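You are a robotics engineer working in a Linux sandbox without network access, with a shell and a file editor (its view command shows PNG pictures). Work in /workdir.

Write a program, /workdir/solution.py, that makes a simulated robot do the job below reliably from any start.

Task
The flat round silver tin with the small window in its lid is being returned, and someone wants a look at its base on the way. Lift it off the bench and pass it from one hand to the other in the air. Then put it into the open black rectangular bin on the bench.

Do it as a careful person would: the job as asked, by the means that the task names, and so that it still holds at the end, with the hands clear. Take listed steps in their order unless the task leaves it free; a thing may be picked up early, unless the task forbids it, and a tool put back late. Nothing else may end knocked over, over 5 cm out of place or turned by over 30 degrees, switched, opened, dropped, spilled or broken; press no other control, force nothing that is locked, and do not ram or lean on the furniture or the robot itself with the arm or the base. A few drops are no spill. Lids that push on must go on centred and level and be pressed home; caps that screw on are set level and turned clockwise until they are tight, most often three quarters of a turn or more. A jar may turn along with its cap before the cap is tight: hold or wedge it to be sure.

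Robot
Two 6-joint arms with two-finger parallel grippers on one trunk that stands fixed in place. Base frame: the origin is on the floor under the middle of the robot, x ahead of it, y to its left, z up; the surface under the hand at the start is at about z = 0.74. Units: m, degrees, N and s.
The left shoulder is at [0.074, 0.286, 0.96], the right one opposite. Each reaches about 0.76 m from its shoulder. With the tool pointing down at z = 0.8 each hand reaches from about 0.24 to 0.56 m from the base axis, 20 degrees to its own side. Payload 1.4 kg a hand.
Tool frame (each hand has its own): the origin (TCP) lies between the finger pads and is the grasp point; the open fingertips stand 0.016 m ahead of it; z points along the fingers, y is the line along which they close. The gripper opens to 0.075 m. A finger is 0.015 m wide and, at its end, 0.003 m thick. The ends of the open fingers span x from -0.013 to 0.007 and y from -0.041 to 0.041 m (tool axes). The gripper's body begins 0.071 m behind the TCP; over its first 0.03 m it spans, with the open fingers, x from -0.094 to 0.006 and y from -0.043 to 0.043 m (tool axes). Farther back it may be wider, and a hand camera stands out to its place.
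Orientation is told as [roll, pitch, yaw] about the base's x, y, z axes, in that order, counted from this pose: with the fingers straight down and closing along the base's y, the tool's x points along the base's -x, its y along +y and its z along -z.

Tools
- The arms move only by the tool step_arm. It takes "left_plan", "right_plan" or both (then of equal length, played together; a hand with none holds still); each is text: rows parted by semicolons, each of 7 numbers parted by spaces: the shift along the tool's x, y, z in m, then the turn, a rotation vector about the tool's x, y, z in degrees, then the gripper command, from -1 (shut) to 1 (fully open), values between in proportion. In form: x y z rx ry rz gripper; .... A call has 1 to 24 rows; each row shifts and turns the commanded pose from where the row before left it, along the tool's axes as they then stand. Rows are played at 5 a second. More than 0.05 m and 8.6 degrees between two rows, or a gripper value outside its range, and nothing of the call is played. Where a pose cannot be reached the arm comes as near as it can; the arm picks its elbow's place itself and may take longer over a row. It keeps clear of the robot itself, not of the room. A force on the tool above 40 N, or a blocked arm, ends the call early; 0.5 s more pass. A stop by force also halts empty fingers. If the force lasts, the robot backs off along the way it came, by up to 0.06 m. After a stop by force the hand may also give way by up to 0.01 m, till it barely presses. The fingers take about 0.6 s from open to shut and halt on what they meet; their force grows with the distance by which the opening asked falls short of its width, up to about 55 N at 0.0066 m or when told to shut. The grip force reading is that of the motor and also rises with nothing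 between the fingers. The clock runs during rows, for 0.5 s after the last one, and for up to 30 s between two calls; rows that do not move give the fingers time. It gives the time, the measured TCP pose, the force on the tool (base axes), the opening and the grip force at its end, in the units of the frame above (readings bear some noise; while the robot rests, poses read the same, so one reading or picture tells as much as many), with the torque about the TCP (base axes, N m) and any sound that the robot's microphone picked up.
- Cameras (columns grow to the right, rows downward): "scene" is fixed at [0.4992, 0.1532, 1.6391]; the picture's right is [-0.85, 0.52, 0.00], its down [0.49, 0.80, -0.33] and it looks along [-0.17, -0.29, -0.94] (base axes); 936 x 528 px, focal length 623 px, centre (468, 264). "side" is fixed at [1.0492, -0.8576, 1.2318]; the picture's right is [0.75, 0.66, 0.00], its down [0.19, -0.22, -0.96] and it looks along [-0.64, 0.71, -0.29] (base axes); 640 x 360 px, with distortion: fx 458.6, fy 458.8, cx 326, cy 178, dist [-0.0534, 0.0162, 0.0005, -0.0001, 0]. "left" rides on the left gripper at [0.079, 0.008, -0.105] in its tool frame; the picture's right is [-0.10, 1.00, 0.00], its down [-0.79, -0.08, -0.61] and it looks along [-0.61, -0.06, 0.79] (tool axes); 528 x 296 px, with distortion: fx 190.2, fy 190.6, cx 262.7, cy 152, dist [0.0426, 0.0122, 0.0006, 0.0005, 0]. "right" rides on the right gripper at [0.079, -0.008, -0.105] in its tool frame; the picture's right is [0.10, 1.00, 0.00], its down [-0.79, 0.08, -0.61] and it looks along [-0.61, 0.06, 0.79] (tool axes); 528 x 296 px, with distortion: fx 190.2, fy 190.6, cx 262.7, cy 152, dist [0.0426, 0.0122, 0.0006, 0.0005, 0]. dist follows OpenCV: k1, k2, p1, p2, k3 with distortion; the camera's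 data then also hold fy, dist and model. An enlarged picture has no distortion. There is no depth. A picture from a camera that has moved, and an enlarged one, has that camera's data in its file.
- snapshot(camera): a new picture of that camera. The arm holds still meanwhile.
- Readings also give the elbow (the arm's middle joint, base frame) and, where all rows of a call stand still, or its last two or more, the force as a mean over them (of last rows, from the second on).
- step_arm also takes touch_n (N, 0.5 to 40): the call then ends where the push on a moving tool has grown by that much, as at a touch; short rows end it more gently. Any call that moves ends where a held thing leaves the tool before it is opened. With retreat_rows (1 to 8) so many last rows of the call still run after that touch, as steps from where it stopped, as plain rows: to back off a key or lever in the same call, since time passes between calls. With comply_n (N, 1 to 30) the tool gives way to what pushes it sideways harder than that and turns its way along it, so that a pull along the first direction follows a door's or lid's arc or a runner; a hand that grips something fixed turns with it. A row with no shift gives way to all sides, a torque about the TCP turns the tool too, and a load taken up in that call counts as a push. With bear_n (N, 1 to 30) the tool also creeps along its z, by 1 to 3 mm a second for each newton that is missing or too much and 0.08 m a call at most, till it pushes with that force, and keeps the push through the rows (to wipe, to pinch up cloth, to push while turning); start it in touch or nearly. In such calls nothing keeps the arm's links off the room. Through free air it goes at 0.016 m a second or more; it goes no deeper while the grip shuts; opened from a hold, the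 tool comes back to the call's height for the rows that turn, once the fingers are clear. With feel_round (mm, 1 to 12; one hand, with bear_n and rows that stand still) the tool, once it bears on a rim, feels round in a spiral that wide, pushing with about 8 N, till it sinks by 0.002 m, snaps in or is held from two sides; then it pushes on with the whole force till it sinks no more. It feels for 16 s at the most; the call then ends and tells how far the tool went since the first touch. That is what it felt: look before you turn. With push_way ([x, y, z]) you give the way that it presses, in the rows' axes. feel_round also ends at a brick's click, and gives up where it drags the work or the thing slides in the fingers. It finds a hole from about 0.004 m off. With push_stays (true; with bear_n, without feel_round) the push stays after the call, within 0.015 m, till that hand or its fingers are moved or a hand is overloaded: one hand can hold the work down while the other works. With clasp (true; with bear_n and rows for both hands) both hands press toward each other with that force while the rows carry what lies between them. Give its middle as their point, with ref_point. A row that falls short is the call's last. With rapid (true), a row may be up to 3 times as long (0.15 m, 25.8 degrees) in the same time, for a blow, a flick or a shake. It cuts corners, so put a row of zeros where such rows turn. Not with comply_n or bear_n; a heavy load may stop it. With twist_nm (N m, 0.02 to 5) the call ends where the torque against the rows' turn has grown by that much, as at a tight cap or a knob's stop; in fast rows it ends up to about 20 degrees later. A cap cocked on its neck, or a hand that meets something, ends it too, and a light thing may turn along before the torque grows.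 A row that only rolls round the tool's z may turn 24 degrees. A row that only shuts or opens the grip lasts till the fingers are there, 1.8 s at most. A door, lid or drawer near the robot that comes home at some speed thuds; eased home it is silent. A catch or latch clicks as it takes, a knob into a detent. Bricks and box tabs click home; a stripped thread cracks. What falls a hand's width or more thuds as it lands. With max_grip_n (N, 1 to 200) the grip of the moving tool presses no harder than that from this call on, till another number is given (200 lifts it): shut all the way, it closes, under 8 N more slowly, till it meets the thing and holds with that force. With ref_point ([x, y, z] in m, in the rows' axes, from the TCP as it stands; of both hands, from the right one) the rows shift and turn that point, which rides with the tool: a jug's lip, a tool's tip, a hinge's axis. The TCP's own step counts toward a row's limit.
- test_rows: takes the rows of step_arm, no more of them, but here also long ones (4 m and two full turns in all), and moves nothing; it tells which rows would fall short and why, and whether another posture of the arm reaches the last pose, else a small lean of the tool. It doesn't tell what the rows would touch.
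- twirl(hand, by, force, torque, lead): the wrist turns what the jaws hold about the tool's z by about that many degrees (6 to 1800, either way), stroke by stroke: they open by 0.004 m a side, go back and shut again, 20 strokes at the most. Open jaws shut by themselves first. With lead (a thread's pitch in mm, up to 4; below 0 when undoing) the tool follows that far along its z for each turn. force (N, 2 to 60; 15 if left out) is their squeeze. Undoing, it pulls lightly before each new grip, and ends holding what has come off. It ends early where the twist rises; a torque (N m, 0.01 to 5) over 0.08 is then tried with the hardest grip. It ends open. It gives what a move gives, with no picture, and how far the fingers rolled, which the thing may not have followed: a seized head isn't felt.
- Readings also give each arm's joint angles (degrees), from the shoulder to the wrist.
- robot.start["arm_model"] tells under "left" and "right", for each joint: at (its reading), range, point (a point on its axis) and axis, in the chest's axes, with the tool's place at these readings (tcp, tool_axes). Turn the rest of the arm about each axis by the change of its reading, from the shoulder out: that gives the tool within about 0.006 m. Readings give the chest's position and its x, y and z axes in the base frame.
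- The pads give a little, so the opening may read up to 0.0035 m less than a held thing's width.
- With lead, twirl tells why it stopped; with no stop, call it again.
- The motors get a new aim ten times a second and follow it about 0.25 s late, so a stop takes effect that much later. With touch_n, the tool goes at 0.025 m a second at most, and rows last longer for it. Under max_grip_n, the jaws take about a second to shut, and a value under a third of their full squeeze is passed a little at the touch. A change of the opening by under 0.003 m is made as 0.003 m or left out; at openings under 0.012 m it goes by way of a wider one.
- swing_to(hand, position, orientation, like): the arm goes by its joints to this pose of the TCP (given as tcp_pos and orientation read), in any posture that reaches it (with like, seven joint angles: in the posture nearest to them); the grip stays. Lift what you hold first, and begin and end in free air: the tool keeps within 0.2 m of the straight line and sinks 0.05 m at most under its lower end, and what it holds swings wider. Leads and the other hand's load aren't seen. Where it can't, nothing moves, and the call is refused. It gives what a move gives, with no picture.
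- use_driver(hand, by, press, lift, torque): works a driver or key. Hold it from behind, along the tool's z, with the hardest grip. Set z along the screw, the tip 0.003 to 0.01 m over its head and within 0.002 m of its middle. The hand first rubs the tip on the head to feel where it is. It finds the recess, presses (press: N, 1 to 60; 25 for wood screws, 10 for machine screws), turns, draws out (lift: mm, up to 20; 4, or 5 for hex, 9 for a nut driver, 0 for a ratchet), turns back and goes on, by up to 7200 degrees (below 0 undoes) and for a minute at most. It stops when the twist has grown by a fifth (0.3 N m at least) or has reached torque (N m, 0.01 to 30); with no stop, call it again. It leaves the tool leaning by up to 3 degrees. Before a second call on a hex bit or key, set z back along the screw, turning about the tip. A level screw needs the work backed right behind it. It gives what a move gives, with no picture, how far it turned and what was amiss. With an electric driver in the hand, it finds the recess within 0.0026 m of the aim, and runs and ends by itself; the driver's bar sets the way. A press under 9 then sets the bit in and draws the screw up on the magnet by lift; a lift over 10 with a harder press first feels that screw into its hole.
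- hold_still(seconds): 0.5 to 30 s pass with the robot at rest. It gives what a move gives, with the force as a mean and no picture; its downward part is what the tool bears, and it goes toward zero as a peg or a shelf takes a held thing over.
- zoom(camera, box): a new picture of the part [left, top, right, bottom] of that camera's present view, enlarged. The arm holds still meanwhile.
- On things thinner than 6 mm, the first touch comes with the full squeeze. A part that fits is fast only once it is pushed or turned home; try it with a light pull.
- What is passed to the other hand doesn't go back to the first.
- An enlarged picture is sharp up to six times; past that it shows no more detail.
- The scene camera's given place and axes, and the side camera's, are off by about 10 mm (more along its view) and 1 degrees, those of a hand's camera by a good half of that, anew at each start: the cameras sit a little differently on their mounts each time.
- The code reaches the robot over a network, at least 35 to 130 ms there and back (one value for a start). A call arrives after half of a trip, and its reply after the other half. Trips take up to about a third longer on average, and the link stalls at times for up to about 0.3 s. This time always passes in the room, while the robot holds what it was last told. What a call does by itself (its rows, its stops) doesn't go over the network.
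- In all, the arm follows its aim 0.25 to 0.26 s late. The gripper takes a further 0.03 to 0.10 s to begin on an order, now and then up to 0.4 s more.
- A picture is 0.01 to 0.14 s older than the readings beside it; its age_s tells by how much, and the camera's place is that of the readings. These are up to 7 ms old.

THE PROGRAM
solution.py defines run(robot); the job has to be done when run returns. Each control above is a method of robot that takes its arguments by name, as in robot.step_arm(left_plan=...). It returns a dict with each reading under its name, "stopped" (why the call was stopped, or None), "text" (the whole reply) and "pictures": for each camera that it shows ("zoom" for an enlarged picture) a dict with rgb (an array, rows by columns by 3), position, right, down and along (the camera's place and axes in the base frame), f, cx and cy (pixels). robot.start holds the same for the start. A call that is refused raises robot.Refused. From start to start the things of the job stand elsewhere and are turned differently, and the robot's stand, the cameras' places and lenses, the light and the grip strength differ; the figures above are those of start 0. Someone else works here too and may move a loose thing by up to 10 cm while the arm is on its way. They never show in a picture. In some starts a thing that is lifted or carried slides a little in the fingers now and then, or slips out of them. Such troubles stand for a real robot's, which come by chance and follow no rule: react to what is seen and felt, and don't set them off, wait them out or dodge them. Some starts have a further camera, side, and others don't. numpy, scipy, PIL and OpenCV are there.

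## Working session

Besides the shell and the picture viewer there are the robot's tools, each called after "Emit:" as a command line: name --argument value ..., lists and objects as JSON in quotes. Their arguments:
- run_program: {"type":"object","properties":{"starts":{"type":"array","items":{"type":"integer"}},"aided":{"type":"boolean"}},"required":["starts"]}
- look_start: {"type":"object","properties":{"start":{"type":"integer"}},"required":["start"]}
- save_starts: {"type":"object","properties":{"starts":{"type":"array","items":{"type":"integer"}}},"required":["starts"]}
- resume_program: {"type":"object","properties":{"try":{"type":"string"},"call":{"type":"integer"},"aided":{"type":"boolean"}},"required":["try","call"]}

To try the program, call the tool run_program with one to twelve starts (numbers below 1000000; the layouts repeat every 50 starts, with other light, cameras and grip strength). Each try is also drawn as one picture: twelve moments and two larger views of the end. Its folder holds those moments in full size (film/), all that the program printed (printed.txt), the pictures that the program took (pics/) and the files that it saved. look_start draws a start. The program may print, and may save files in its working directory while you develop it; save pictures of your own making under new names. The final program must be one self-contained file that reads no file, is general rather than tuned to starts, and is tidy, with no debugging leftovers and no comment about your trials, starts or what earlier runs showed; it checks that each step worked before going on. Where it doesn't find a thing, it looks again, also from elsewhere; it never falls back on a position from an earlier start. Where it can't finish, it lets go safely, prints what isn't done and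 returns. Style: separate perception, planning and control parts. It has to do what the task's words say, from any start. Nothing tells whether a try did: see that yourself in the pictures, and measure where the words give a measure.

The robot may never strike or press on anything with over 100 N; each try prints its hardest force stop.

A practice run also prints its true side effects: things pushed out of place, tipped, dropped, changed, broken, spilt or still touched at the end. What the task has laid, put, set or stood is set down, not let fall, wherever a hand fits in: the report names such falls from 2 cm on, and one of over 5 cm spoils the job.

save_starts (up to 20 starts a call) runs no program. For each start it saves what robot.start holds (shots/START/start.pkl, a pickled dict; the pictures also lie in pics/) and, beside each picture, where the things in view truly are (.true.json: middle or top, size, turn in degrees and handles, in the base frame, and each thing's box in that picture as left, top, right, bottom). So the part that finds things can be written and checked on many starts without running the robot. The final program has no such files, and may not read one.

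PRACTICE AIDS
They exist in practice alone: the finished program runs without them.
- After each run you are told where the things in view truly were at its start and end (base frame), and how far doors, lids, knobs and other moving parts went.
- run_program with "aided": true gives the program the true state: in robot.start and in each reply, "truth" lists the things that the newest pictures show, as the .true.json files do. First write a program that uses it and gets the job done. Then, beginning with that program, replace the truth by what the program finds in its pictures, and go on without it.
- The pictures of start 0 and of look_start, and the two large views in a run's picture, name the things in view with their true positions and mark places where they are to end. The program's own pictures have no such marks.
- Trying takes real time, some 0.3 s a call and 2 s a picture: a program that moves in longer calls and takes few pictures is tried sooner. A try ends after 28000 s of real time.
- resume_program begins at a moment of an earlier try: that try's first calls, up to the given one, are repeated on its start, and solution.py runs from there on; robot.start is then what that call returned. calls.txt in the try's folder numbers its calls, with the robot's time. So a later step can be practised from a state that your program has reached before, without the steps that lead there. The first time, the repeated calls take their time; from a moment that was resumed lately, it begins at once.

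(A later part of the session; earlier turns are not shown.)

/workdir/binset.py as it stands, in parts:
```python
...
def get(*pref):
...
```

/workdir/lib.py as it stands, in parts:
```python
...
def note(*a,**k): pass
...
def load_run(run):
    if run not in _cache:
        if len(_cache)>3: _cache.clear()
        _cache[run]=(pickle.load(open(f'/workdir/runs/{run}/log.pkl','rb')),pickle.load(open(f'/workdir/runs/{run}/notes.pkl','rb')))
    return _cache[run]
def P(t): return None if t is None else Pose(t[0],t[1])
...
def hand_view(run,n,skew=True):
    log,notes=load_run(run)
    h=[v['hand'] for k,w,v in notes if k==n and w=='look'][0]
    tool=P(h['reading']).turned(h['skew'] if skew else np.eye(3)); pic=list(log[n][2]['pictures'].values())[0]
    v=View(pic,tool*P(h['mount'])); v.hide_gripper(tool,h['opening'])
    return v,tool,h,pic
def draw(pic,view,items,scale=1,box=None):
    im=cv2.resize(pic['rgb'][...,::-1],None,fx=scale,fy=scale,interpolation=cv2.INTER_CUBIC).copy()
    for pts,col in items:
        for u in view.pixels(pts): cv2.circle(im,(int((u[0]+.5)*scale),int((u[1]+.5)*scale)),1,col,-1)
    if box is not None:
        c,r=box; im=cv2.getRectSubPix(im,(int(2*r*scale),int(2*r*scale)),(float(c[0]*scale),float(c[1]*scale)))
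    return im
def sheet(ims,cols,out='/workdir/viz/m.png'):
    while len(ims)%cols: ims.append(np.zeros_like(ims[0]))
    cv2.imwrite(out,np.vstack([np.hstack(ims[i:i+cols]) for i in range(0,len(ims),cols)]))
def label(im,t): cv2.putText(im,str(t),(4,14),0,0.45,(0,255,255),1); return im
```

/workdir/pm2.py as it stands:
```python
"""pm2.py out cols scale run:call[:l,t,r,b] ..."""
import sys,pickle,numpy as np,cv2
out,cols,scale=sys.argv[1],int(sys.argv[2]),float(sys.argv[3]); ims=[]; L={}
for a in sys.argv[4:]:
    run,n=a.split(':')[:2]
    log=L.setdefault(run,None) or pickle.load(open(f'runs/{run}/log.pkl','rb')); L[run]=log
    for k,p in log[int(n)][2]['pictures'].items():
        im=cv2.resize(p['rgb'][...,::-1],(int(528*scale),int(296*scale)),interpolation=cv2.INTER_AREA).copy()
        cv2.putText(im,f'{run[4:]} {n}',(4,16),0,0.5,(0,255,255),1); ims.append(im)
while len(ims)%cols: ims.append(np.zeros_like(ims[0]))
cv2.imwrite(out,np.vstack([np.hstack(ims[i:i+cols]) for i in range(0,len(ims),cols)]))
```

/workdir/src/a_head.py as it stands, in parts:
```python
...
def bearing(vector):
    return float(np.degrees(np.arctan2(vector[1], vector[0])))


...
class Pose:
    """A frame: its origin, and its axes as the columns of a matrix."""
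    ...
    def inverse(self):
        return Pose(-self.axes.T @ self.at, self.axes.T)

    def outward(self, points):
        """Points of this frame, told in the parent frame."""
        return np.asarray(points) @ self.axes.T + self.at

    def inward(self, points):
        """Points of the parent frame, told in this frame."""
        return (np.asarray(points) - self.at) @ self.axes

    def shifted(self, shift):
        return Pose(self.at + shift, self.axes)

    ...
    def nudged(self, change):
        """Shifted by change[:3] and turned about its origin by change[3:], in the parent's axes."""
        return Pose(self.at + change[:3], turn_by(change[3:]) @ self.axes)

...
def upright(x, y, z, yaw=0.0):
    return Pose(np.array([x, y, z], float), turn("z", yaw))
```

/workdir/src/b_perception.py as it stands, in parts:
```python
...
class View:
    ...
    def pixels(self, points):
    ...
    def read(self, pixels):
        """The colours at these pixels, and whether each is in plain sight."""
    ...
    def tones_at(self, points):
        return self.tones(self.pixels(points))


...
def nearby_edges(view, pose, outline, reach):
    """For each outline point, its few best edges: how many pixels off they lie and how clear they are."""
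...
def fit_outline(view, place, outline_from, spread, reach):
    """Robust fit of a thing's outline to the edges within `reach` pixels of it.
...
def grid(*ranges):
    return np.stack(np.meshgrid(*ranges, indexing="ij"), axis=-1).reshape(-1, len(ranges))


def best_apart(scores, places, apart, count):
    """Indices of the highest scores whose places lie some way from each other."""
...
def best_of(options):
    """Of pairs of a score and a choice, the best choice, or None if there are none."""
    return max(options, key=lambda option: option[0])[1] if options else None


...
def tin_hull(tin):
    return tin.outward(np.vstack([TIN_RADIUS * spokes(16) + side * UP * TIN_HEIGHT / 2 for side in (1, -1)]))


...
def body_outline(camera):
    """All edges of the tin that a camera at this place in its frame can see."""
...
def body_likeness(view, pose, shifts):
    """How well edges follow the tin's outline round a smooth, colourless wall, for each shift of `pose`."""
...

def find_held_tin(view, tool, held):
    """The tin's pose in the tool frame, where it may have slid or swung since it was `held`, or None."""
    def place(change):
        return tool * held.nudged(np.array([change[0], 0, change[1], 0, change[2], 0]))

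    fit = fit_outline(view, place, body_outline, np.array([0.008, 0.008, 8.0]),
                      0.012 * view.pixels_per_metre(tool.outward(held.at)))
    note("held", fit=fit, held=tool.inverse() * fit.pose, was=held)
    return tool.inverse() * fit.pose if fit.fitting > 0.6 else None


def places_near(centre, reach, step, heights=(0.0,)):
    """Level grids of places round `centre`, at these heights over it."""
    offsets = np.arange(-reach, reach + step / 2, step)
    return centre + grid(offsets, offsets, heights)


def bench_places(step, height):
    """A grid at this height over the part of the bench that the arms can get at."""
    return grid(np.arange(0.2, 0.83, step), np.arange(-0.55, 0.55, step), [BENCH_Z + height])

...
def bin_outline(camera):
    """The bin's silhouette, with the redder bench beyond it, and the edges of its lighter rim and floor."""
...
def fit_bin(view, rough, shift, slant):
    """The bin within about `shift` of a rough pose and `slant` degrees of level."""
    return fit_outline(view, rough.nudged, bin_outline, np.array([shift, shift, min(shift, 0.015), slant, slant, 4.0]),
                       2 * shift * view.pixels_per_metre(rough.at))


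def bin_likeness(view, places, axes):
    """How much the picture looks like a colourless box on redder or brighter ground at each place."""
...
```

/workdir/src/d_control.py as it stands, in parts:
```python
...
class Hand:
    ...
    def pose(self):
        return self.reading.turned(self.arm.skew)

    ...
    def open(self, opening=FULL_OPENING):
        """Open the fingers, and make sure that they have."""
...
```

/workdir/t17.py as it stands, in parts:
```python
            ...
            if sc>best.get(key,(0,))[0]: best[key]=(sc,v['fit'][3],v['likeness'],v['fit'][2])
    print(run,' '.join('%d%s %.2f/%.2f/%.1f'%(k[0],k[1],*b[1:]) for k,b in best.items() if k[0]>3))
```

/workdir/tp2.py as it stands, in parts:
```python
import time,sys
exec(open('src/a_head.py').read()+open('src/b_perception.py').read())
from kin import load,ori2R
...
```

View /workdir/viz/m.png

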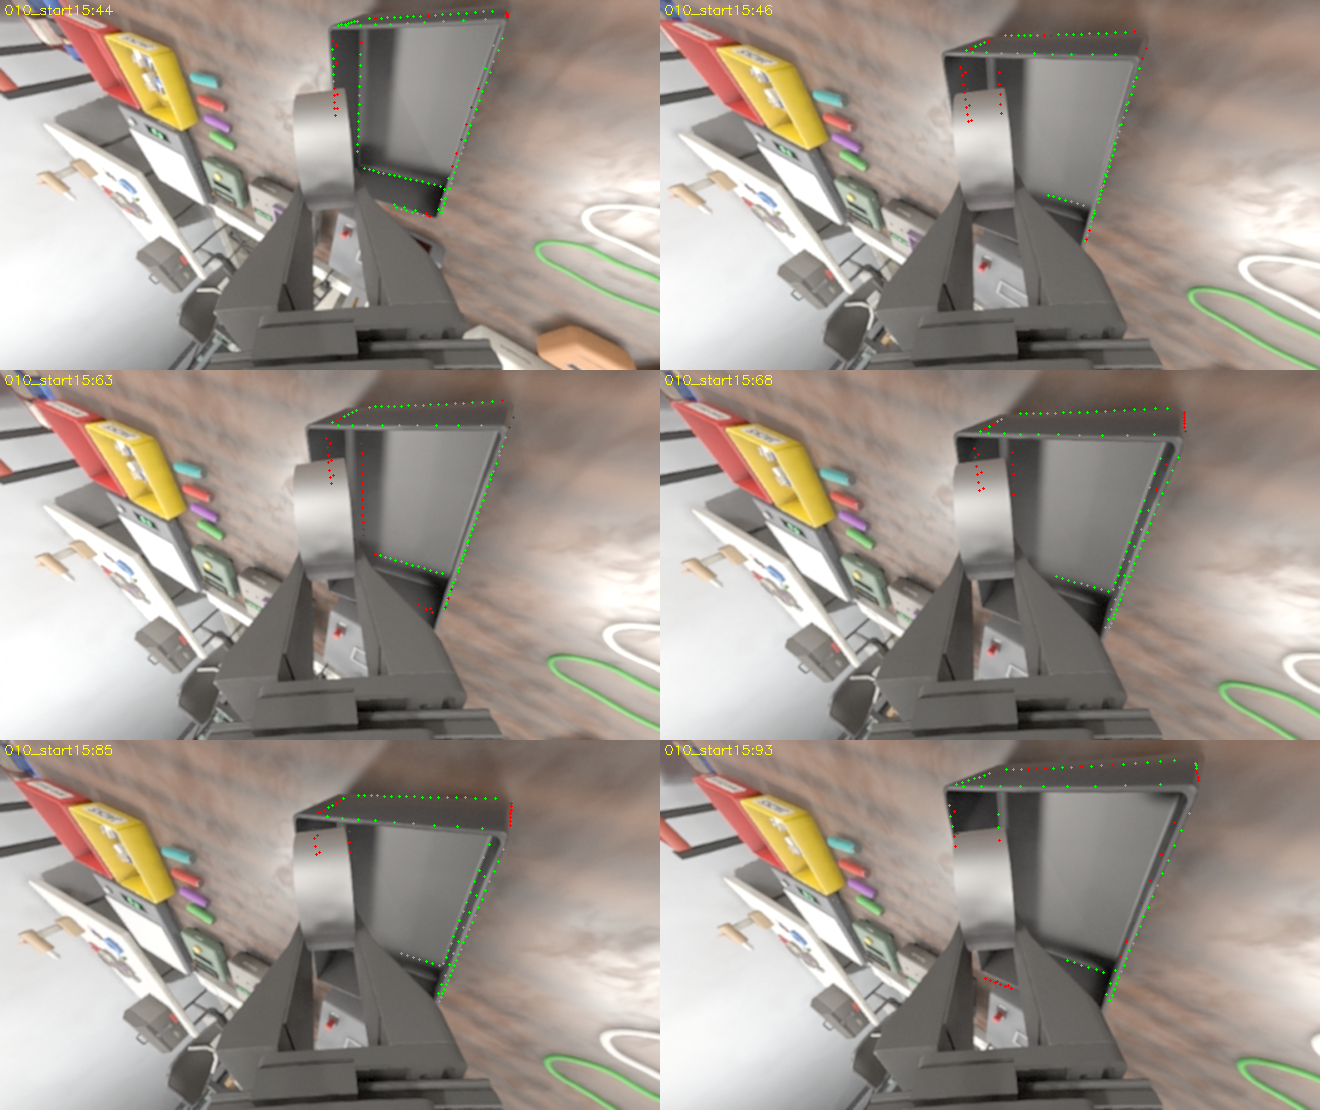

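```bash
cd /workdir && grep "## held" runs/010_start15/dev.txt | cut -c1-200 | head -8; cat > t29.py <<'EOF'
from binset import *
cases=[c for c in get('010_start15') if c[1] in (46,63,68,85)]
rng=np.random.default_rng(0); ims=[]
for run,k,v,tin,tb,tt in cases:
    b=np.array(tb['centre'])*[1,1,0]+[0,0,.74]; R=[]
    for i in range(40):
        r=upright(*(b+rng.normal(0,.01,3)+[0,0.01,0]),tb['yaw']-5+rng.normal(0,2))
        f=fit_bin(v,r,0.015,5.0); R.append((f.fitting,bin_likeness(v,f.pose.at[None],f.pose.axes)[0],f))
    R.sort(key=lambda x:-x[0]-x[1]); print(k,tt['centre'],tin.at*1e3)
    for a,l,f in R[:30:5]: print('   %.2f %.2f'%(a,l),f.pose.at*1e3,f.pose.axes[:,2]*57.3,'%.0f'%bearing(f.pose.axes[:,0]))
    p=max((x for x in R if x[2].pose.at[2]>0.735),key=lambda x:x[0])[2].pose; pic=hand_view(run,k)[3]
    o=bin_outline(p.inward(v.pose.at)); off,cl=nearby_edges(v,p,o,2.0); s=v.tones_at(p.outward(o.points))[1]; f=s&((np.abs(off)<=1.25)&(cl>0.3)).any(1)
    ims.append(label(draw(pic,v,[(p.outward(o.points[f]),(0,255,0)),(p.outward(o.points[s&~f]),(0,0,255)),(tin_hull(tin),(255,255,0))],2.6,((325,125),120)),k))
sheet(ims,2)
EOF
python3 t29.py
```

```text
## held fit=([ 577.2 -170.3  867. ] z[-1.3 -0.1 57.3] yaw 14) sight 0.75 fit 0.90 held=([ 2.3  0.  10.1] z[-33.2   0.3 -46.7] yaw 180) was=([ 2.1 -0.  10.5] z[-33.    0.3 -46.8] yaw 180)
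## held fit=([380.8 -53.2 930.7] z[ -4.9 -18.4  54. ] yaw 80) sight 0.75 fit 0.89 held=([ 2.   0.  10.5] z[-33.2   0.3 -46.7] yaw 180) was=([ 2.3  0.  10.1] z[-33.2   0.3 -46.7] yaw 180)
## held fit=([394.1 -43.9 927.1] z[ -5.  -22.   52.7] yaw 80) sight 0.61 fit 0.47 held=([ 2.2  0.  23.4] z[  0.  -57.3  -0. ] yaw -180) was=([-3.3  0.  16.6] z[  0.  -57.3   0. ] yaw 180)
## held fit=([506.7 101.1 935.6] z[  7.2 -49.1  28.6] yaw 69) sight 0.59 fit 0.59 held=([-0.6  0.  17.3] z[ -0.  -57.3   0. ] yaw 180) was=([-3.3  0.  16.6] z[  0.  -57.3   0. ] yaw 180)
## held fit=([504.9 104.7 880. ] z[  7.3 -49.9  27.2] yaw 67) sight 0.59 fit 0.59 held=([ 0.5  0.  14.8] z[ -0.  -57.3  -0. ] yaw -180) was=([-3.3  0.  16.6] z[  0.  -57.3   0. ] yaw 180)
## held fit=([530.3  84.  833.5] z[  5.9 -49.1  28.9] yaw 72) sight 0.61 fit 0.42 held=([ 0.1  0.  19.8] z[ -0.  -57.3  -0. ] yaw -180) was=([-3.3  0.  16.6] z[  0.  -57.3   0. ] yaw 180)
## held fit=([524.6  94.6 823.8] z[  7.7 -49.5  27.8] yaw 69) sight 0.61 fit 0.45 held=([-0.3  0.  21.2] z[ -0.  -57.3  -0. ] yaw -180) was=([-3.3  0.  16.6] z[  0.  -57.3   0. ] yaw 180)
## held fit=([533.6  93.2 810.8] z[  6.2 -49.3  28.6] yaw 73) sight 0.59 fit 0.47 held=([-1. -0. 18.] z[ -0.  -57.3   0. ] yaw 180) was=([-3.3  0.  16.6] z[  0.  -57.3   0. ] yaw 180)
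46 [0.493, 0.093, 0.875] [505. 104. 880.]
   0.78 0.69 [557.  97. 709.] [ 3. -0. 57.] 95
   0.72 0.67 [554.  97. 740.] [ 1. -0. 57.] 95
   0.72 0.67 [554.  97. 741.] [ 1. -0. 57.] 95
   0.72 0.67 [554.  97. 741.] [ 1. -0. 57.] 95
   0.71 0.67 [554.  97. 740.] [ 1. -0. 57.] 95
   0.71 0.67 [554.  97. 741.] [ 1. -0. 57.] 95
63 [0.49, 0.081, 0.887] [503.  88. 889.]
   0.76 0.75 [562.  93. 729.] [-3.  3. 57.] 95
   0.70 0.70 [558. 100. 705.] [ 2. -2. 57.] 96
   0.67 0.71 [558.  97. 706.] [ 2. -0. 57.] 95
   0.67 0.71 [558.  97. 706.] [ 2.  0. 57.] 95
   0.65 0.71 [558.  97. 706.] [ 2.  0. 57.] 95
   0.67 0.68 [554.  96. 740.] [ 1. -0. 57.] 95
68 [0.494, 0.074, 0.862] [507.  82. 865.]
   0.79 0.58 [559.  97. 711.] [ 2.  1. 57.] 95
   0.78 0.58 [559.  97. 711.] [ 2.  1. 57.] 95
   0.76 0.58 [559.  97. 712.] [ 2.  1. 57.] 95
   0.60 0.73 [556.  97. 739.] [ 1. -2. 57.] 95
   0.60 0.73 [556.  97. 739.] [ 1. -2. 57.] 95
   0.58 0.72 [556.  95. 737.] [ 1. -0. 57.] 95
85 [0.476, 0.074, 0.863] [485.  82. 867.]
   0.81 0.52 [553.  94. 709.] [ 2.  1. 57.] 94
   0.77 0.52 [553.  94. 710.] [ 2.  1. 57.] 94
   0.66 0.59 [549.  94. 737.] [ 1. -1. 57.] 94
   0.66 0.59 [549.  94. 737.] [ 1. -1. 57.] 94
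   0.66 0.59 [548.  94. 737.] [ 1. -2. 57.] 94
   0.66 0.59 [549.  94. 737.] [ 1. -1. 57.] 94
```

View /workdir/viz/m.png

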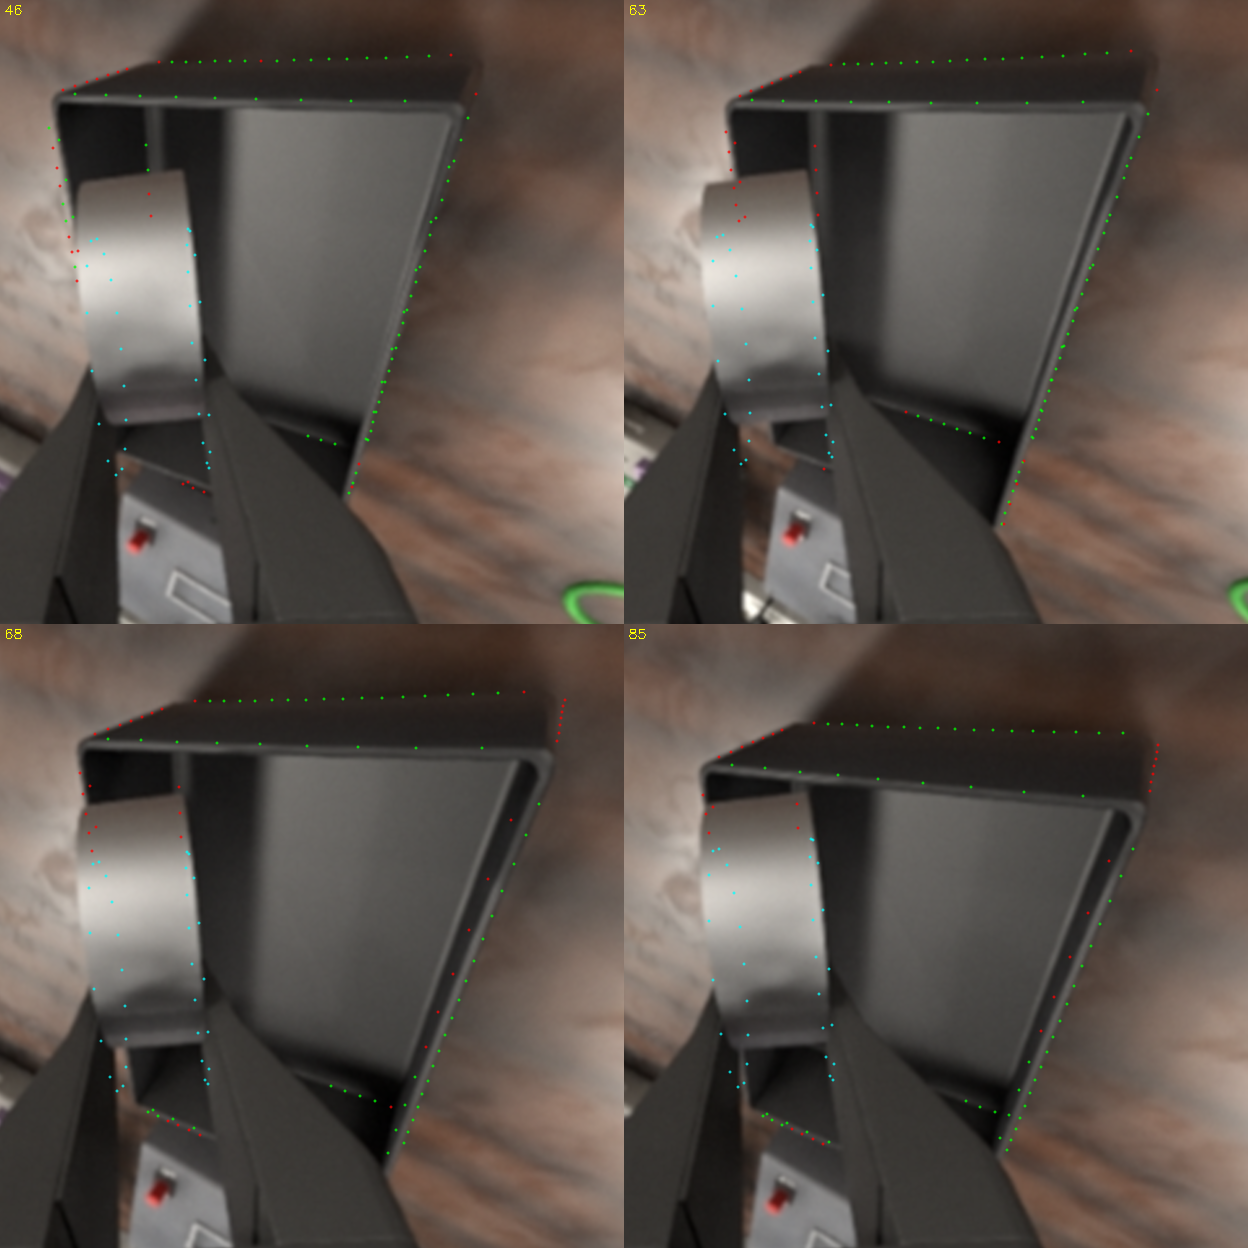

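```bash
cd /workdir && sed -n '/passing/,/placing/p' runs/010_start15/dev.txt | cut -c1-200 | grep -v "step\|hold"; python3 - <<'EOF'
p='src/b_perception.py'; s=open(p).read()
old=s[s.index('def find_held_tin('):s.index('def places_near(')]
new='''def find_held_tin(view, tool, held):
    """The tin's pose in the tool frame, where it may have slid or swung since it was `held`, or None."""
    slides = np.arange(-0.026, 0.0261, 0.001)
    shifts = grid(slides, [0.0], slides[::2])
    scores = body_likeness(view, tool * held, shifts @ tool.axes.T)
    found = []
    for shift in [np.zeros(3), *shifts[best_apart(scores + 1, shifts, 0.005, 4)]]:
        def place(change, rough=held.shifted(shift)):
            return tool * rough.nudged(np.array([change[0], 0, change[1], 0, change[2], 0]))

        fit = fit_outline(view, place, body_outline, np.array([0.004, 0.004, 8.0]), 8.0)
        score = fit.fitting + body_likeness(view, fit.pose, np.zeros((1, 3)))[0]
        note("held?", fit=fit, score=score)
        if fit.fitting > 0.55:
            found.append((score, tool.inverse() * fit.pose))
    note("held", held=best_of(found), was=held, tin=tool * (best_of(found) or held))
    return best_of(found)


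'''
s=s.replace(old,new); open(p,'w').write(s)
EOF
cat > t30.py <<'EOF'
import lib
from lib import *
import os
np.set_printoptions(precision=0)
N=[]
lib.note=lambda w,**k: N.append((w,k))
ims=[]
for run in sorted(os.listdir('runs')):
    if not run.startswith(tuple(sys.argv[2:])): continue
    log,notes=load_run(run); line=run[-2:]+' '; first=None
    for k,w,x in notes:
        if w!='held': continue
        v,tool,h,pic=hand_view(run,k); N.clear()
        if h['side']=='left' and first is None: first=P(x['was'])
        was=first if h['side']=='left' else P(x['was'])
        g=find_held_tin(v,tool,was); b=max((y for ww,y in N if ww=='held?'),key=lambda y:y['score'])
        line+='%s%s%.0f/%.0f '%(h['side'][0],g and (g.at[[0,2]]*1e3),b['fit'].fitting*100,b['score']*100)
        if x['held'] is not None and g and np.linalg.norm(g.at-x['held'][0])>0.003: line+='* '
    print(line.replace('.',''),flush=True)
EOF
export OMP_NUM_THREADS=1; python3 t30.py a 007 008 009_start{5,9,16} > /tmp/a.txt & python3 t30.py b 010 009_start{19,2,3,4} > /tmp/b.txt; wait; cut -c1-230 /tmp/a.txt /tmp/b.txt
```

```text
## passing tin=([380.8 -53.1 931.3] z[ -4.8 -18.5  54. ] yaw 80)
 29 snapshot {'camera': 'left'} tin [0.378, -0.05, 0.938] yaw 11.0 tilt 19 bin [0.555, 0.098, 0.775] yaw 101.0 tilt 0
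## raised seen=([378.  -42.3 929.2] z[ -8.7 -17.4  53.9] yaw 80) expected=([380.8 -53.1 931.3] z[ -4.8 -18.5  54. ] yaw 80) score=1.0929
 32 snapshot {'camera': 'left'} tin [0.378, -0.05, 0.938] yaw 11.0 tilt 19 bin [0.555, 0.098, 0.775] yaw 101.0 tilt 0
## raised seen=([393.9 -26.8 929.9] z[ -0.8 -19.7  53.8] yaw 80) expected=([379.7 -46.9 927.8] z[ -4.8 -18.5  54. ] yaw 80) score=1.0010
 34 snapshot {'camera': 'left'} tin [0.378, -0.05, 0.938] yaw 11.0 tilt 19 bin [0.555, 0.098, 0.775] yaw 101.0 tilt 0
## raised seen=([398.2 -36.5 927.2] z[ -3.5 -22.5  52.6] yaw 80) expected=([393.9 -26.8 929.9] z[ -0.8 -19.7  53.8] yaw 80) score=0.9093
 38 snapshot {'camera': 'left'} tin [0.376, -0.049, 0.938] yaw 10.0 tilt 19 bin [0.555, 0.098, 0.775] yaw 101.0 tilt 0
## held fit=([394.1 -43.9 927.1] z[ -5.  -22.   52.7] yaw 80) sight 0.61 fit 0.47 held=([ 2.2  0.  23.4] z[  0.  -57.3  -0. ] yaw -180) was=([-3.3  0.  16.6] z[  0.  -57.3   0. ] yaw 180)
## placing room=0.0086 tool=([508.6  68.6 787.2] z[  4.  -28.4 -49.6] yaw -172) held=([-3.3  0.  16.6] z[  0.  -57.3   0. ] yaw 180)
t0 r[3 9]100/158 r[ 5 11]99/147 l[-4 24]78/97 * l[-1 19]100/158 l[-1 19]100/153 l[-1 19]100/143 
t1 r[4 8]91/119 r[4 9]91/126 l[-12  39]72/72 * l[-3 16]100/144 l[-2 15]100/146 l[-3 16]97/140 
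13 r[1 9]99/148 r[1 9]87/125 l[-5 17]60/72 l[-6 27]100/153 l[-6 27]100/144 l[-6 27]100/143 
t3 r[-3  9]90/119 r[-3 10]83/126 l[-8 19]62/82 l[-7 18]93/127 l[-7 18]93/119 l[-7 18]100/143 
39 
t7 r[ 2 10]92/115 r[ 1 10]87/114 l[-4 16]66/85 l[-3 20]100/151 l[-3 20]100/149 l[-3 20]100/148 
10 r[-1 11]94/129 r[-1 12]97/150 l[-4 -8]70/89 * l[-3 16]90/124 l[-3 17]97/136 l[-3 16]97/138 
22 r[ 1 10]100/151 r[ 1 10]91/134 l[-1 15]66/94 l[-0 13]100/148 l[-0 14]97/136 l[ 0 13]100/146 
32 r[3 9]96/142 r[ 3 10]95/134 l[-8 -8]87/106 * l[-1 19]97/142 l[-1 19]100/147 l[-1 18]97/140 
36 r[ 3 10]94/127 r[ 3 11]95/134 l[-3 16]73/92 l[-2 15]90/139 l[-1 13]93/143 l[-2 14]100/159 
39 r[-0 14]86/124 r[-2 16]95/126 l[-11  25]75/100 l[-11  24]97/130 l[-11  24]100/126 l[-11  24]100/132 
t5 
16 r[ 2 10]96/142 r[ 2 10]88/132 l[-14  -1]71/85 * l[-1 13]90/125 l[-3  7]93/136 * l[-1 14]94/131 
t5 r[-6 10]91/127 r[-8 13]82/129 l[-18  32]71/95 * l[-2 17]97/138 l[-1 16]94/138 l[-2 16]97/145 
t9 r[ 0 13]98/144 r[-0 14]86/125 l[-1 17]69/89 l[-1 16]91/120 l[-0 18]100/139 l[-1 19]100/146 
19 r[6 9]95/139 r[15 15]97/142 l[-3 17]78/100 l[-3 22]91/126 l[-2 21]91/128 l[-3 22]94/140 
21 r[ 2 11]93/120 r[ 1 13]100/148 l[-2 15]62/83 l[-1 14]100/152 l[-1 14]88/140 l[-1 13]100/157 
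25 r[ 3 11]98/138 r[ 2 12]85/122 l[-9 26]69/82 * l[-4 16]100/124 l[-4 15]100/130 l[-4 16]100/143 
35 r[3 9]99/154 r[ 3 10]98/142 l[-1 16]78/99 l[-1 16]100/140 l[-1 16]100/145 l[-1 16]100/146 
43 r[ 5 11]99/140 r[ 4 13]89/121 l[-1 17]75/89 l[-1 16]100/139 l[-1 16]100/139 l[-1 16]100/149 
45 r[ 1 11]97/136 r[ 1 12]90/128 l[-2 16]77/94 l[-2 19]100/151 l[-2 24]94/131 l[-2 24]94/134 
11 r[-3  8]95/115 r[-2  8]88/119 l[ 2 13]65/90 l[2 9]90/129 * l[ 0 14]100/143 l[-0 15]100/143 
12 r[ 2 11]99/159 r[11 23]95/138 l[-2 16]81/110 l[-1 16]100/150 l[-1 16]100/150 l[-1 16]100/148 
14 r[-2  7]87/124 r[-3  8]83/131 l[-10  -5]65/87 * l[-1 15]97/132 l[-1 15]100/141 l[-2 15]100/144 l[-1 15]94/139 
15 r[ 2 10]90/120 r[ 2 11]89/128 lNone47/56 l[12 22]78/118 * l[13 21]86/130 * l[13 21]77/130 * l[-27 -10]100/137 * l[13 21]77/129 * l[13 22]95/135 * l[13 22]89/125 * l[13 22]91/138 * l[13 21]97/147 * l[13 21]97/155 * l[14 20]97/14
18 r[-20 -17]100/134 * r[-5  9]100/142 l[-2 16]59/71 l[-1 16]100/134 l[-1 15]97/136 l[-1 15]100/133 l[-1 15]97/125 l[-1 15]97/126 
t2 r[ 4 10]94/119 r[ 3 11]88/117 l[-10   2]58/57 * l[-2 21]79/106 l[-2 21]76/101 l[-2 20]74/104 
t4 r[ 1 11]100/144 r[ 0 11]94/131 lNone53/84 l[-5 19]91/134 l[-5 20]94/121 l[-5 19]91/118 l[-5 20]94/123 l[-5 19]88/118 
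t6 r[ 2 13]95/127 r[ 3 12]88/121 l[-3 16]65/75 l[-2 14]97/131 l[-2 14]97/135 l[-2 14]97/143 
t8 r[4 9]90/124 r[5 9]88/140 l[-0 15]84/109 l[-0 15]97/144 l[ 0 15]100/135 l[ 0 14]97/142 
t9 r[-4  8]97/145 r[-1 13]89/127 l[-10  -4]76/101 * l[-6 25]97/138 l[-6 24]94/139 l[-6 25]100/148 
```

```bash
cd /workdir && cat > t31.py <<'EOF'
import lib
from lib import *
import os
np.set_printoptions(precision=0)
rows=[]
for run in sorted(os.listdir('runs')):
    if not run.startswith(tuple(sys.argv[1:])): continue
    log,notes=load_run(run)
    R=[(k,x) for k,w,x in notes if w=='raised']; H=[(k,x) for k,w,x in notes if w=='held' and log[k][1]['camera']=='left']
    if len(R)<3 or len(H)<2: continue
    v,tool,h,pic=hand_view(run,H[0][0]); held=P(H[1][1]['held']).at
    if run=='010_start15': held=np.array([.013,0,.021])
    true=tool.outward(held); E=[(P(R[0][1]['expected']).at-true)@tool.axes]+[((P(x['seen']).at-true)@tool.axes if x['seen'] else np.full(3,np.nan)) for k,x in R[:3]]
    rows.append(E); print(run[-7:],' '.join(str(e*1e3) for e in E).replace('.',''),'held',held*1e3,'hand off plan',(tool.at-P(R[2][1]['seen']).at)@tool.axes*1e3 if R[2][1]['seen'] else None)
rows=np.array(rows)*1e3; np.set_printoptions(precision=1); print(np.nanmean(rows,0)); print(np.nanstd(rows,0))
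EOF
python3 t31.py 008 009 010; python3 pm2.py viz/m.png 3 0.85 010_start15:{29,32,34} 008_start39:$(python3 -c "
from lib import *
print(' 008_start39:'.join(str(k) for k,w,x in load_run('008_start39')[1] if w=='raised'))")
```

```text
start10 [ 1 -5  4] [1 0 9] [-1 -0  4] [-0  0  1] held [-3.  0. 17.] hand off plan [  3.  -0. -17.]
start22 [ 1 -1 -5] [-8  2  5] [-1  3  3] [-1 -0  3] held [ 0.  0. 13.] hand off plan [  1.   0. -16.]
start32 [-5 -6 -6] [-4 -3  5] [-1  1  0] [ 0 -0 -3] held [-1.  0. 19.] hand off plan [  1.   0. -16.]
start36 [-8 12  9] [-9 -1 13] [-3  0  3] [-2 -0  2] held [-1.  0. 14.] hand off plan [  4.   0. -16.]
start39 [-4  4  1] [-0 -2  5] [ -4  -0 -13] [ 6 -0 -7] held [-10.   0.  23.] hand off plan [  5.   0. -16.]
start16 [-0 -2  5] [9 1 3] [-1  0  5] [-1 -0  3] held [-1.  0. 13.] hand off plan [  2.   0. -16.]
start18 [-9 11 -7] [-23  -2  16] [ 0  1 -4] [-1 -0  2] held [ 0.  0. 14.] hand off plan [  1.   0. -16.]
start19 [ -4  -2 -13] [ 2 -1 -0] [ 1  0 -4] [ 0  0 -4] held [-2. -0. 22.] hand off plan [  2.  -0. -17.]
start21 [-0 -2  2] [ 1  3 10] [-1  0  5] [-1  0  3] held [-1.  0. 13.] hand off plan [  2.  -0. -17.]
start25 [-9 11  2] [-13  -6  17] [-1 -1  0] [-0  1  1] held [-4.  0. 16.] hand off plan [  4.  -1. -17.]
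start35 [ 2 -0 -0] [ 1  2 -3] [-9  5 -8] [-1  1  1] held [-1.  0. 15.] hand off plan [  1.  -1. -17.]
start43 [-6 -3 -6] [-6 -4 19] [-1 -2  3] [-0 -0  1] held [-0.  0. 16.] hand off plan [  1.   0. -17.]
start45 [-6  8  2] [ 0 -2  6] [-0  0 -1] [-0  0 -1] held [-2. -0. 18.] hand off plan [  2.  -0. -17.]
_start5 [-7  9 -8] [-14  -2  12] [-1  1  1] [0 1 0] held [-2.  0. 16.] hand off plan [  2.  -1. -17.]
_start9 [-1 -1 -8] [-5  2  6] [-1  1  2] [-0  0  1] held [-1.  0. 16.] hand off plan [  1.  -0. -17.]
start11 [3 1 0] [-3  5 10] [-2  1  4] [-0  1  1] held [-0.  0. 15.] hand off plan [  1.  -1. -16.]
start12 [-2  5 -2] [-6 -2  7] [-1 -0  0] [-1 -0  0] held [-1.  0. 16.] hand off plan [  2.   0. -16.]
start14 [-5  1  8] [ 5 -5 10] [ 3 -1  0] [0 0 1] held [-2. -0. 15.] hand off plan [  1.  -0. -16.]
start15 [ 2 -9  8] [ 5 -3 -1] [-12   4 -14] [-15   3  -4] held [13.  0. 21.] hand off plan [  2.  -3. -17.]
start18 [-7  9 -6] [-24  -1  16] [-3  2 -0] [-0  1 -1] held [-1.  0. 15.] hand off plan [  1.  -1. -14.]
_start2 [ 3  3 -9] [-4  6 -7] [ 1  2 -5] [ 1  1 -5] held [-2.  0. 20.] hand off plan [  1.  -1. -16.]
_start4 [-8  8  1] [-10  -2  17] [-0 -1  1] [ 3  1 -2] held [-5.  0. 19.] hand off plan [  2.  -1. -16.]
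_start6 [-10  10   0] [-4 -0  9] [-1 -0  3] [-1  1  2] held [-2.  0. 14.] hand off plan [  3.  -1. -16.]
_start8 [-3  1 -7] [-9  3  2] [-2  1  3] [-1 -0  2] held [-0.  0. 14.] hand off plan [  1.   0. -17.]
_start9 [ -1  -2 -14] [-4  2 -1] [ 0  2 -5] [ 3 -0 -7] held [-6.  0. 25.] hand off plan [  3.   0. -18.]
[[-3.2  2.4 -1.9]
 [-4.7 -0.4  7.4]
 [-1.8  0.8 -0.7]
 [-0.5  0.3 -0.4]]
[[4.  5.9 6.2]
 [7.8 2.8 6.7]
 [2.9 1.5 5. ]
 [3.4 0.7 2.9]]
```

View /workdir/viz/m.png

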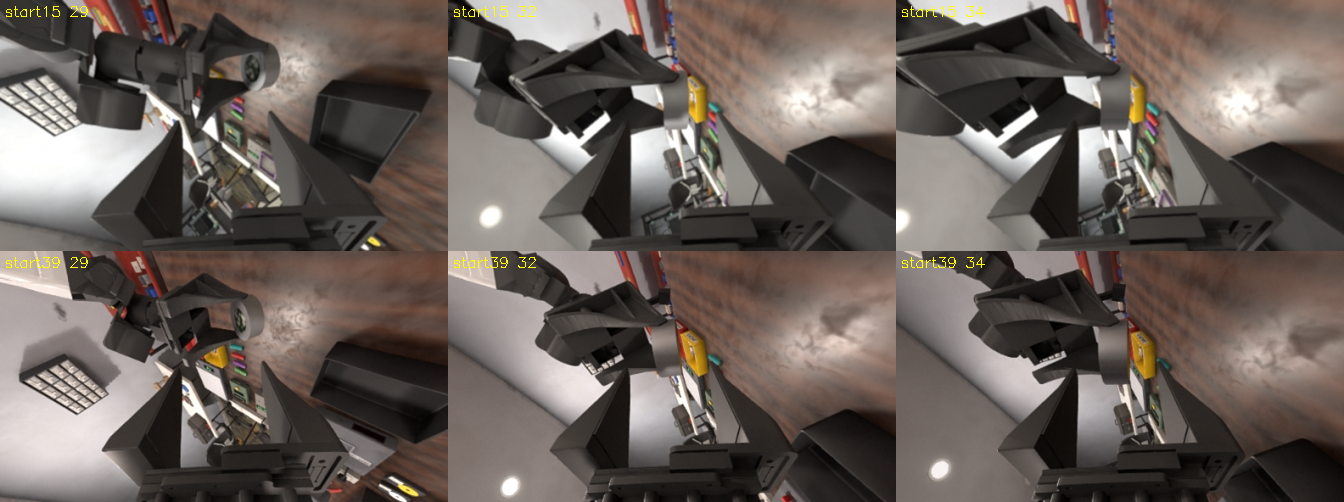

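```bash
cd /workdir && cat > t32.py <<'EOF'
import lib
from lib import *
np.set_printoptions(precision=0)
ims=[]
for run in sys.argv[1:]:
    log,notes=load_run(run)
    R=[(k,x) for k,w,x in notes if w=='raised']; H=[(k,x) for k,w,x in notes if w=='held' and log[k][1]['camera']=='left']
    v,tool,h,pic=hand_view(run,H[0][0]); held=P(H[1][1]['held']).at
    if run=='010_start15': held=np.array([.013,0,.021])
    true=tool.outward(held)
    for k,x in R[1:3]:
        print(run,k,' '.join('%s %.2f/%.2f'%((y['fit'][0]-true)@tool.axes*1e3,y['fit'][3],y['score']) for kk,w,y in notes if kk==k and w=='raised?').replace('. ',' '))
        v,t,h,pic=hand_view(run,k); p=P(x['seen']); q=Pose(true,P(R[0][1]['expected']).axes)
        ims.append(label(draw(pic,v,[(p.outward(body_outline(p.inward(v.pose.at)).points),(0,0,255)),(q.outward(body_outline(q.inward(v.pose.at)).points),(0,255,0))],3.3,(v.pixels(true[None])[0],65)),run[4:]+' %d'%k))
sheet(ims,3)
EOF
python3 t32.py 010_start15 008_start39 009_start35
```

```text
010_start15 32 [-13   4 -14.] 0.72/0.97 [-4 -1  8.] 0.73/0.87 [-12   4 -14.] 0.76/1.00 [-14   4   0.] 0.70/0.88 [-12   5  -3.] 0.71/0.89 [-3 -2  6.] 0.75/0.87
010_start15 34 [-15   3  -4.] 0.66/0.91 [-10   3  -7.] 0.64/0.84 [-22   3  -8.] 0.46/0.64 [ -9   6 -19.] 0.63/0.71 [-9  3  1.] 0.64/0.83 [-17   3   0.] 0.57/0.81
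008_start39 32 [-0 -1  1.] 0.78/0.93 [-0 -1  1.] 0.78/0.93 [ 5  1 -7.] 0.78/0.90 [-10  -2  -4.] 0.54/0.67 [ -4  -0 -13.] 0.75/0.95 [ 1 -3 19.] 0.53/0.58
008_start39 34 [ -2  -1 -11.] 0.70/0.89 [-3 -1 -9.] 0.68/0.87 [ -8  -1 -19.] 0.54/0.70 [ 3 -0 -4.] 0.75/1.00 [ 6 -0 -7.] 0.77/1.00 [ -3  -1 -10.] 0.68/0.88
009_start35 28 [-1  1  1.] 0.83/1.08 [ 3  2 -3.] 0.81/1.03 [-9  5 -8.] 0.84/1.09 [-16   3  -3.] 0.70/0.93 [ -8   2 -14.] 0.68/0.83 [-1  1  2.] 0.83/1.08
009_start35 30 [ -8   4 -11.] 0.73/0.91 [-1  1  1.] 0.80/0.94 [-8  3 -2.] 0.66/0.70 [-11   4 -14.] 0.67/0.72 [-0  0  0.] 0.80/0.93 [-16   1  -3.] 0.71/0.79
```

View /workdir/viz/m.png

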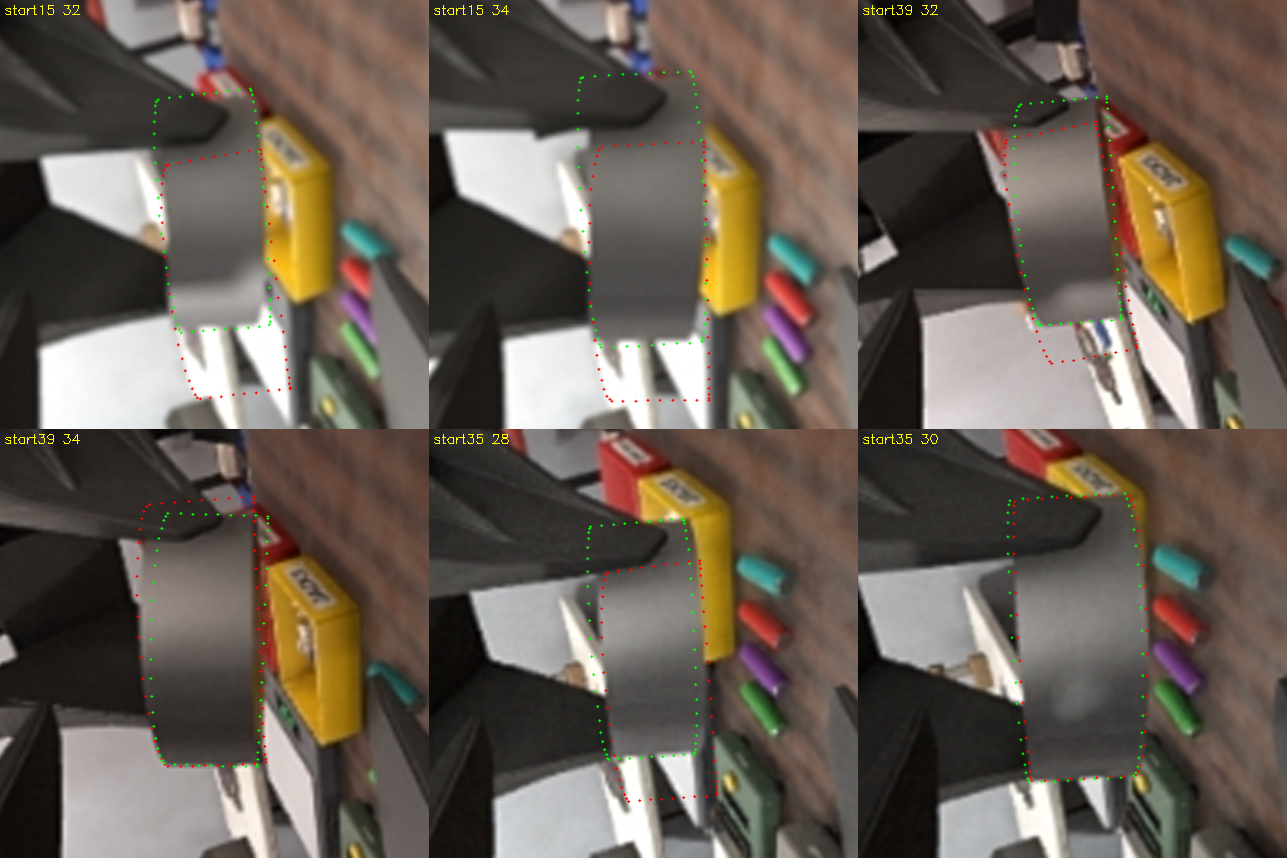

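```bash
cd /workdir && ls && wc -l src/*.py && cat build.sh && cat src/a_head.py
```

```text
binset.py
build.sh
cand.py
devlib.py
exp1.py
fing.py
kin.py
lib.py
mont.py
pics
pm.py
pm2.py
runs
shots
solution.py
src
st.py
start0
summ.py
t1.py
t10.py
t11.py
t12.py
t13.py
t14.py
t15.py
t16.py
t17.py
t18.py
t19.py
t2.py
t20.py
t21.py
t22.py
t23.py
t24.py
t25.py
t26.py
t27.py
t28.py
t29.py
t3.py
t30.py
t31.py
t32.py
t4.py
t5.py
t6.py
t7.py
t8.py
t9.py
th.py
tk.py
tp1.py
tp2.py
tp3.py
tp4.py
tpl.py
viz
  103 src/a_head.py
  478 src/b_perception.py
  310 src/c_planning.py
  158 src/d_control.py
  298 src/e_job.py
   64 src/z_dev.py
 1411 total
#!/bin/bash
# build.sh dev|final
cd /workdir
if [ "$1" = dev ]; then cat src/[a-e]_*.py src/z_dev.py > solution.py
else cat src/[a-e]_*.py | grep -v '^\s*note(' > solution.py; fi
python3 -c "import ast;ast.parse(open('solution.py').read())" && wc -l solution.py
"""Lift the silver tin, show its base, pass it to the other hand and lay it in the black bin."""

from dataclasses import dataclass

import cv2
import numpy as np
from scipy.spatial import cKDTree
from scipy.spatial.transform import Rotation

# Sizes in metres, angles in degrees unless a name says otherwise.
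BENCH_Z = 0.74
TIN_RADIUS = 0.033
TIN_HEIGHT = 0.025
WINDOW_RADIUS = 0.0198
BIN_HALF = np.array([0.07, 0.10])
BIN_HEIGHT = 0.07
BIN_WALL = 0.004
BIN_FLOOR = 0.004
FULL_OPENING = 0.075

UP = np.array([0.0, 0.0, 1.0])
POINTING_DOWN = np.diag([-1.0, 1.0, -1.0])


# ======================================================================================
# Geometry
# ======================================================================================

def unit(vectors):
    return vectors / np.linalg.norm(vectors, axis=-1, keepdims=True)


def turn(axes, angles):
    """Rotation matrix (or a stack of them) from angles about fixed axes, such as "z" or "yz"."""
    return Rotation.from_euler(axes, angles, degrees=True).as_matrix()


def turn_by(vector):
    """Rotation matrix from a rotation vector in degrees."""
    return Rotation.from_rotvec(vector, degrees=True).as_matrix()


def turn_vector(matrix):
    return Rotation.from_matrix(matrix).as_rotvec(degrees=True)


def turn_between(start, end):
    """The smallest rotation that takes one direction to another."""
    return Rotation.align_vectors([end], [start])[0].as_matrix()


def angle_between(a, b):
    return float(np.degrees(np.arccos(np.clip(unit(a) @ unit(b), -1.0, 1.0))))


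def bearing(vector):
    return float(np.degrees(np.arctan2(vector[1], vector[0])))


@dataclass(frozen=True)
class Pose:
    """A frame: its origin, and its axes as the columns of a matrix."""

    at: np.ndarray
    axes: np.ndarray

    def __mul__(self, other):
        return Pose(self.outward(other.at), self.axes @ other.axes)

    def inverse(self):
        return Pose(-self.axes.T @ self.at, self.axes.T)

    def outward(self, points):
        """Points of this frame, told in the parent frame."""
        return np.asarray(points) @ self.axes.T + self.at

    def inward(self, points):
        """Points of the parent frame, told in this frame."""
        return (np.asarray(points) - self.at) @ self.axes

    def shifted(self, shift):
        return Pose(self.at + shift, self.axes)

    def turned(self, rotation):
        """Turned about its own axes."""
        return Pose(self.at, self.axes @ rotation)

    def nudged(self, change):
        """Shifted by change[:3] and turned about its origin by change[3:], in the parent's axes."""
        return Pose(self.at + change[:3], turn_by(change[3:]) @ self.axes)

    def toward(self, other, share):
        swing = turn_vector(other.axes @ self.axes.T)
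        return self.nudged(share * np.r_[other.at - self.at, swing])

    def gap_to(self, other):
        """Distance and angle to another pose."""
        swing = turn_vector(other.axes @ self.axes.T)
        return float(np.linalg.norm(other.at - self.at)), float(np.linalg.norm(swing))


def upright(x, y, z, yaw=0.0):
    return Pose(np.array([x, y, z], float), turn("z", yaw))
```

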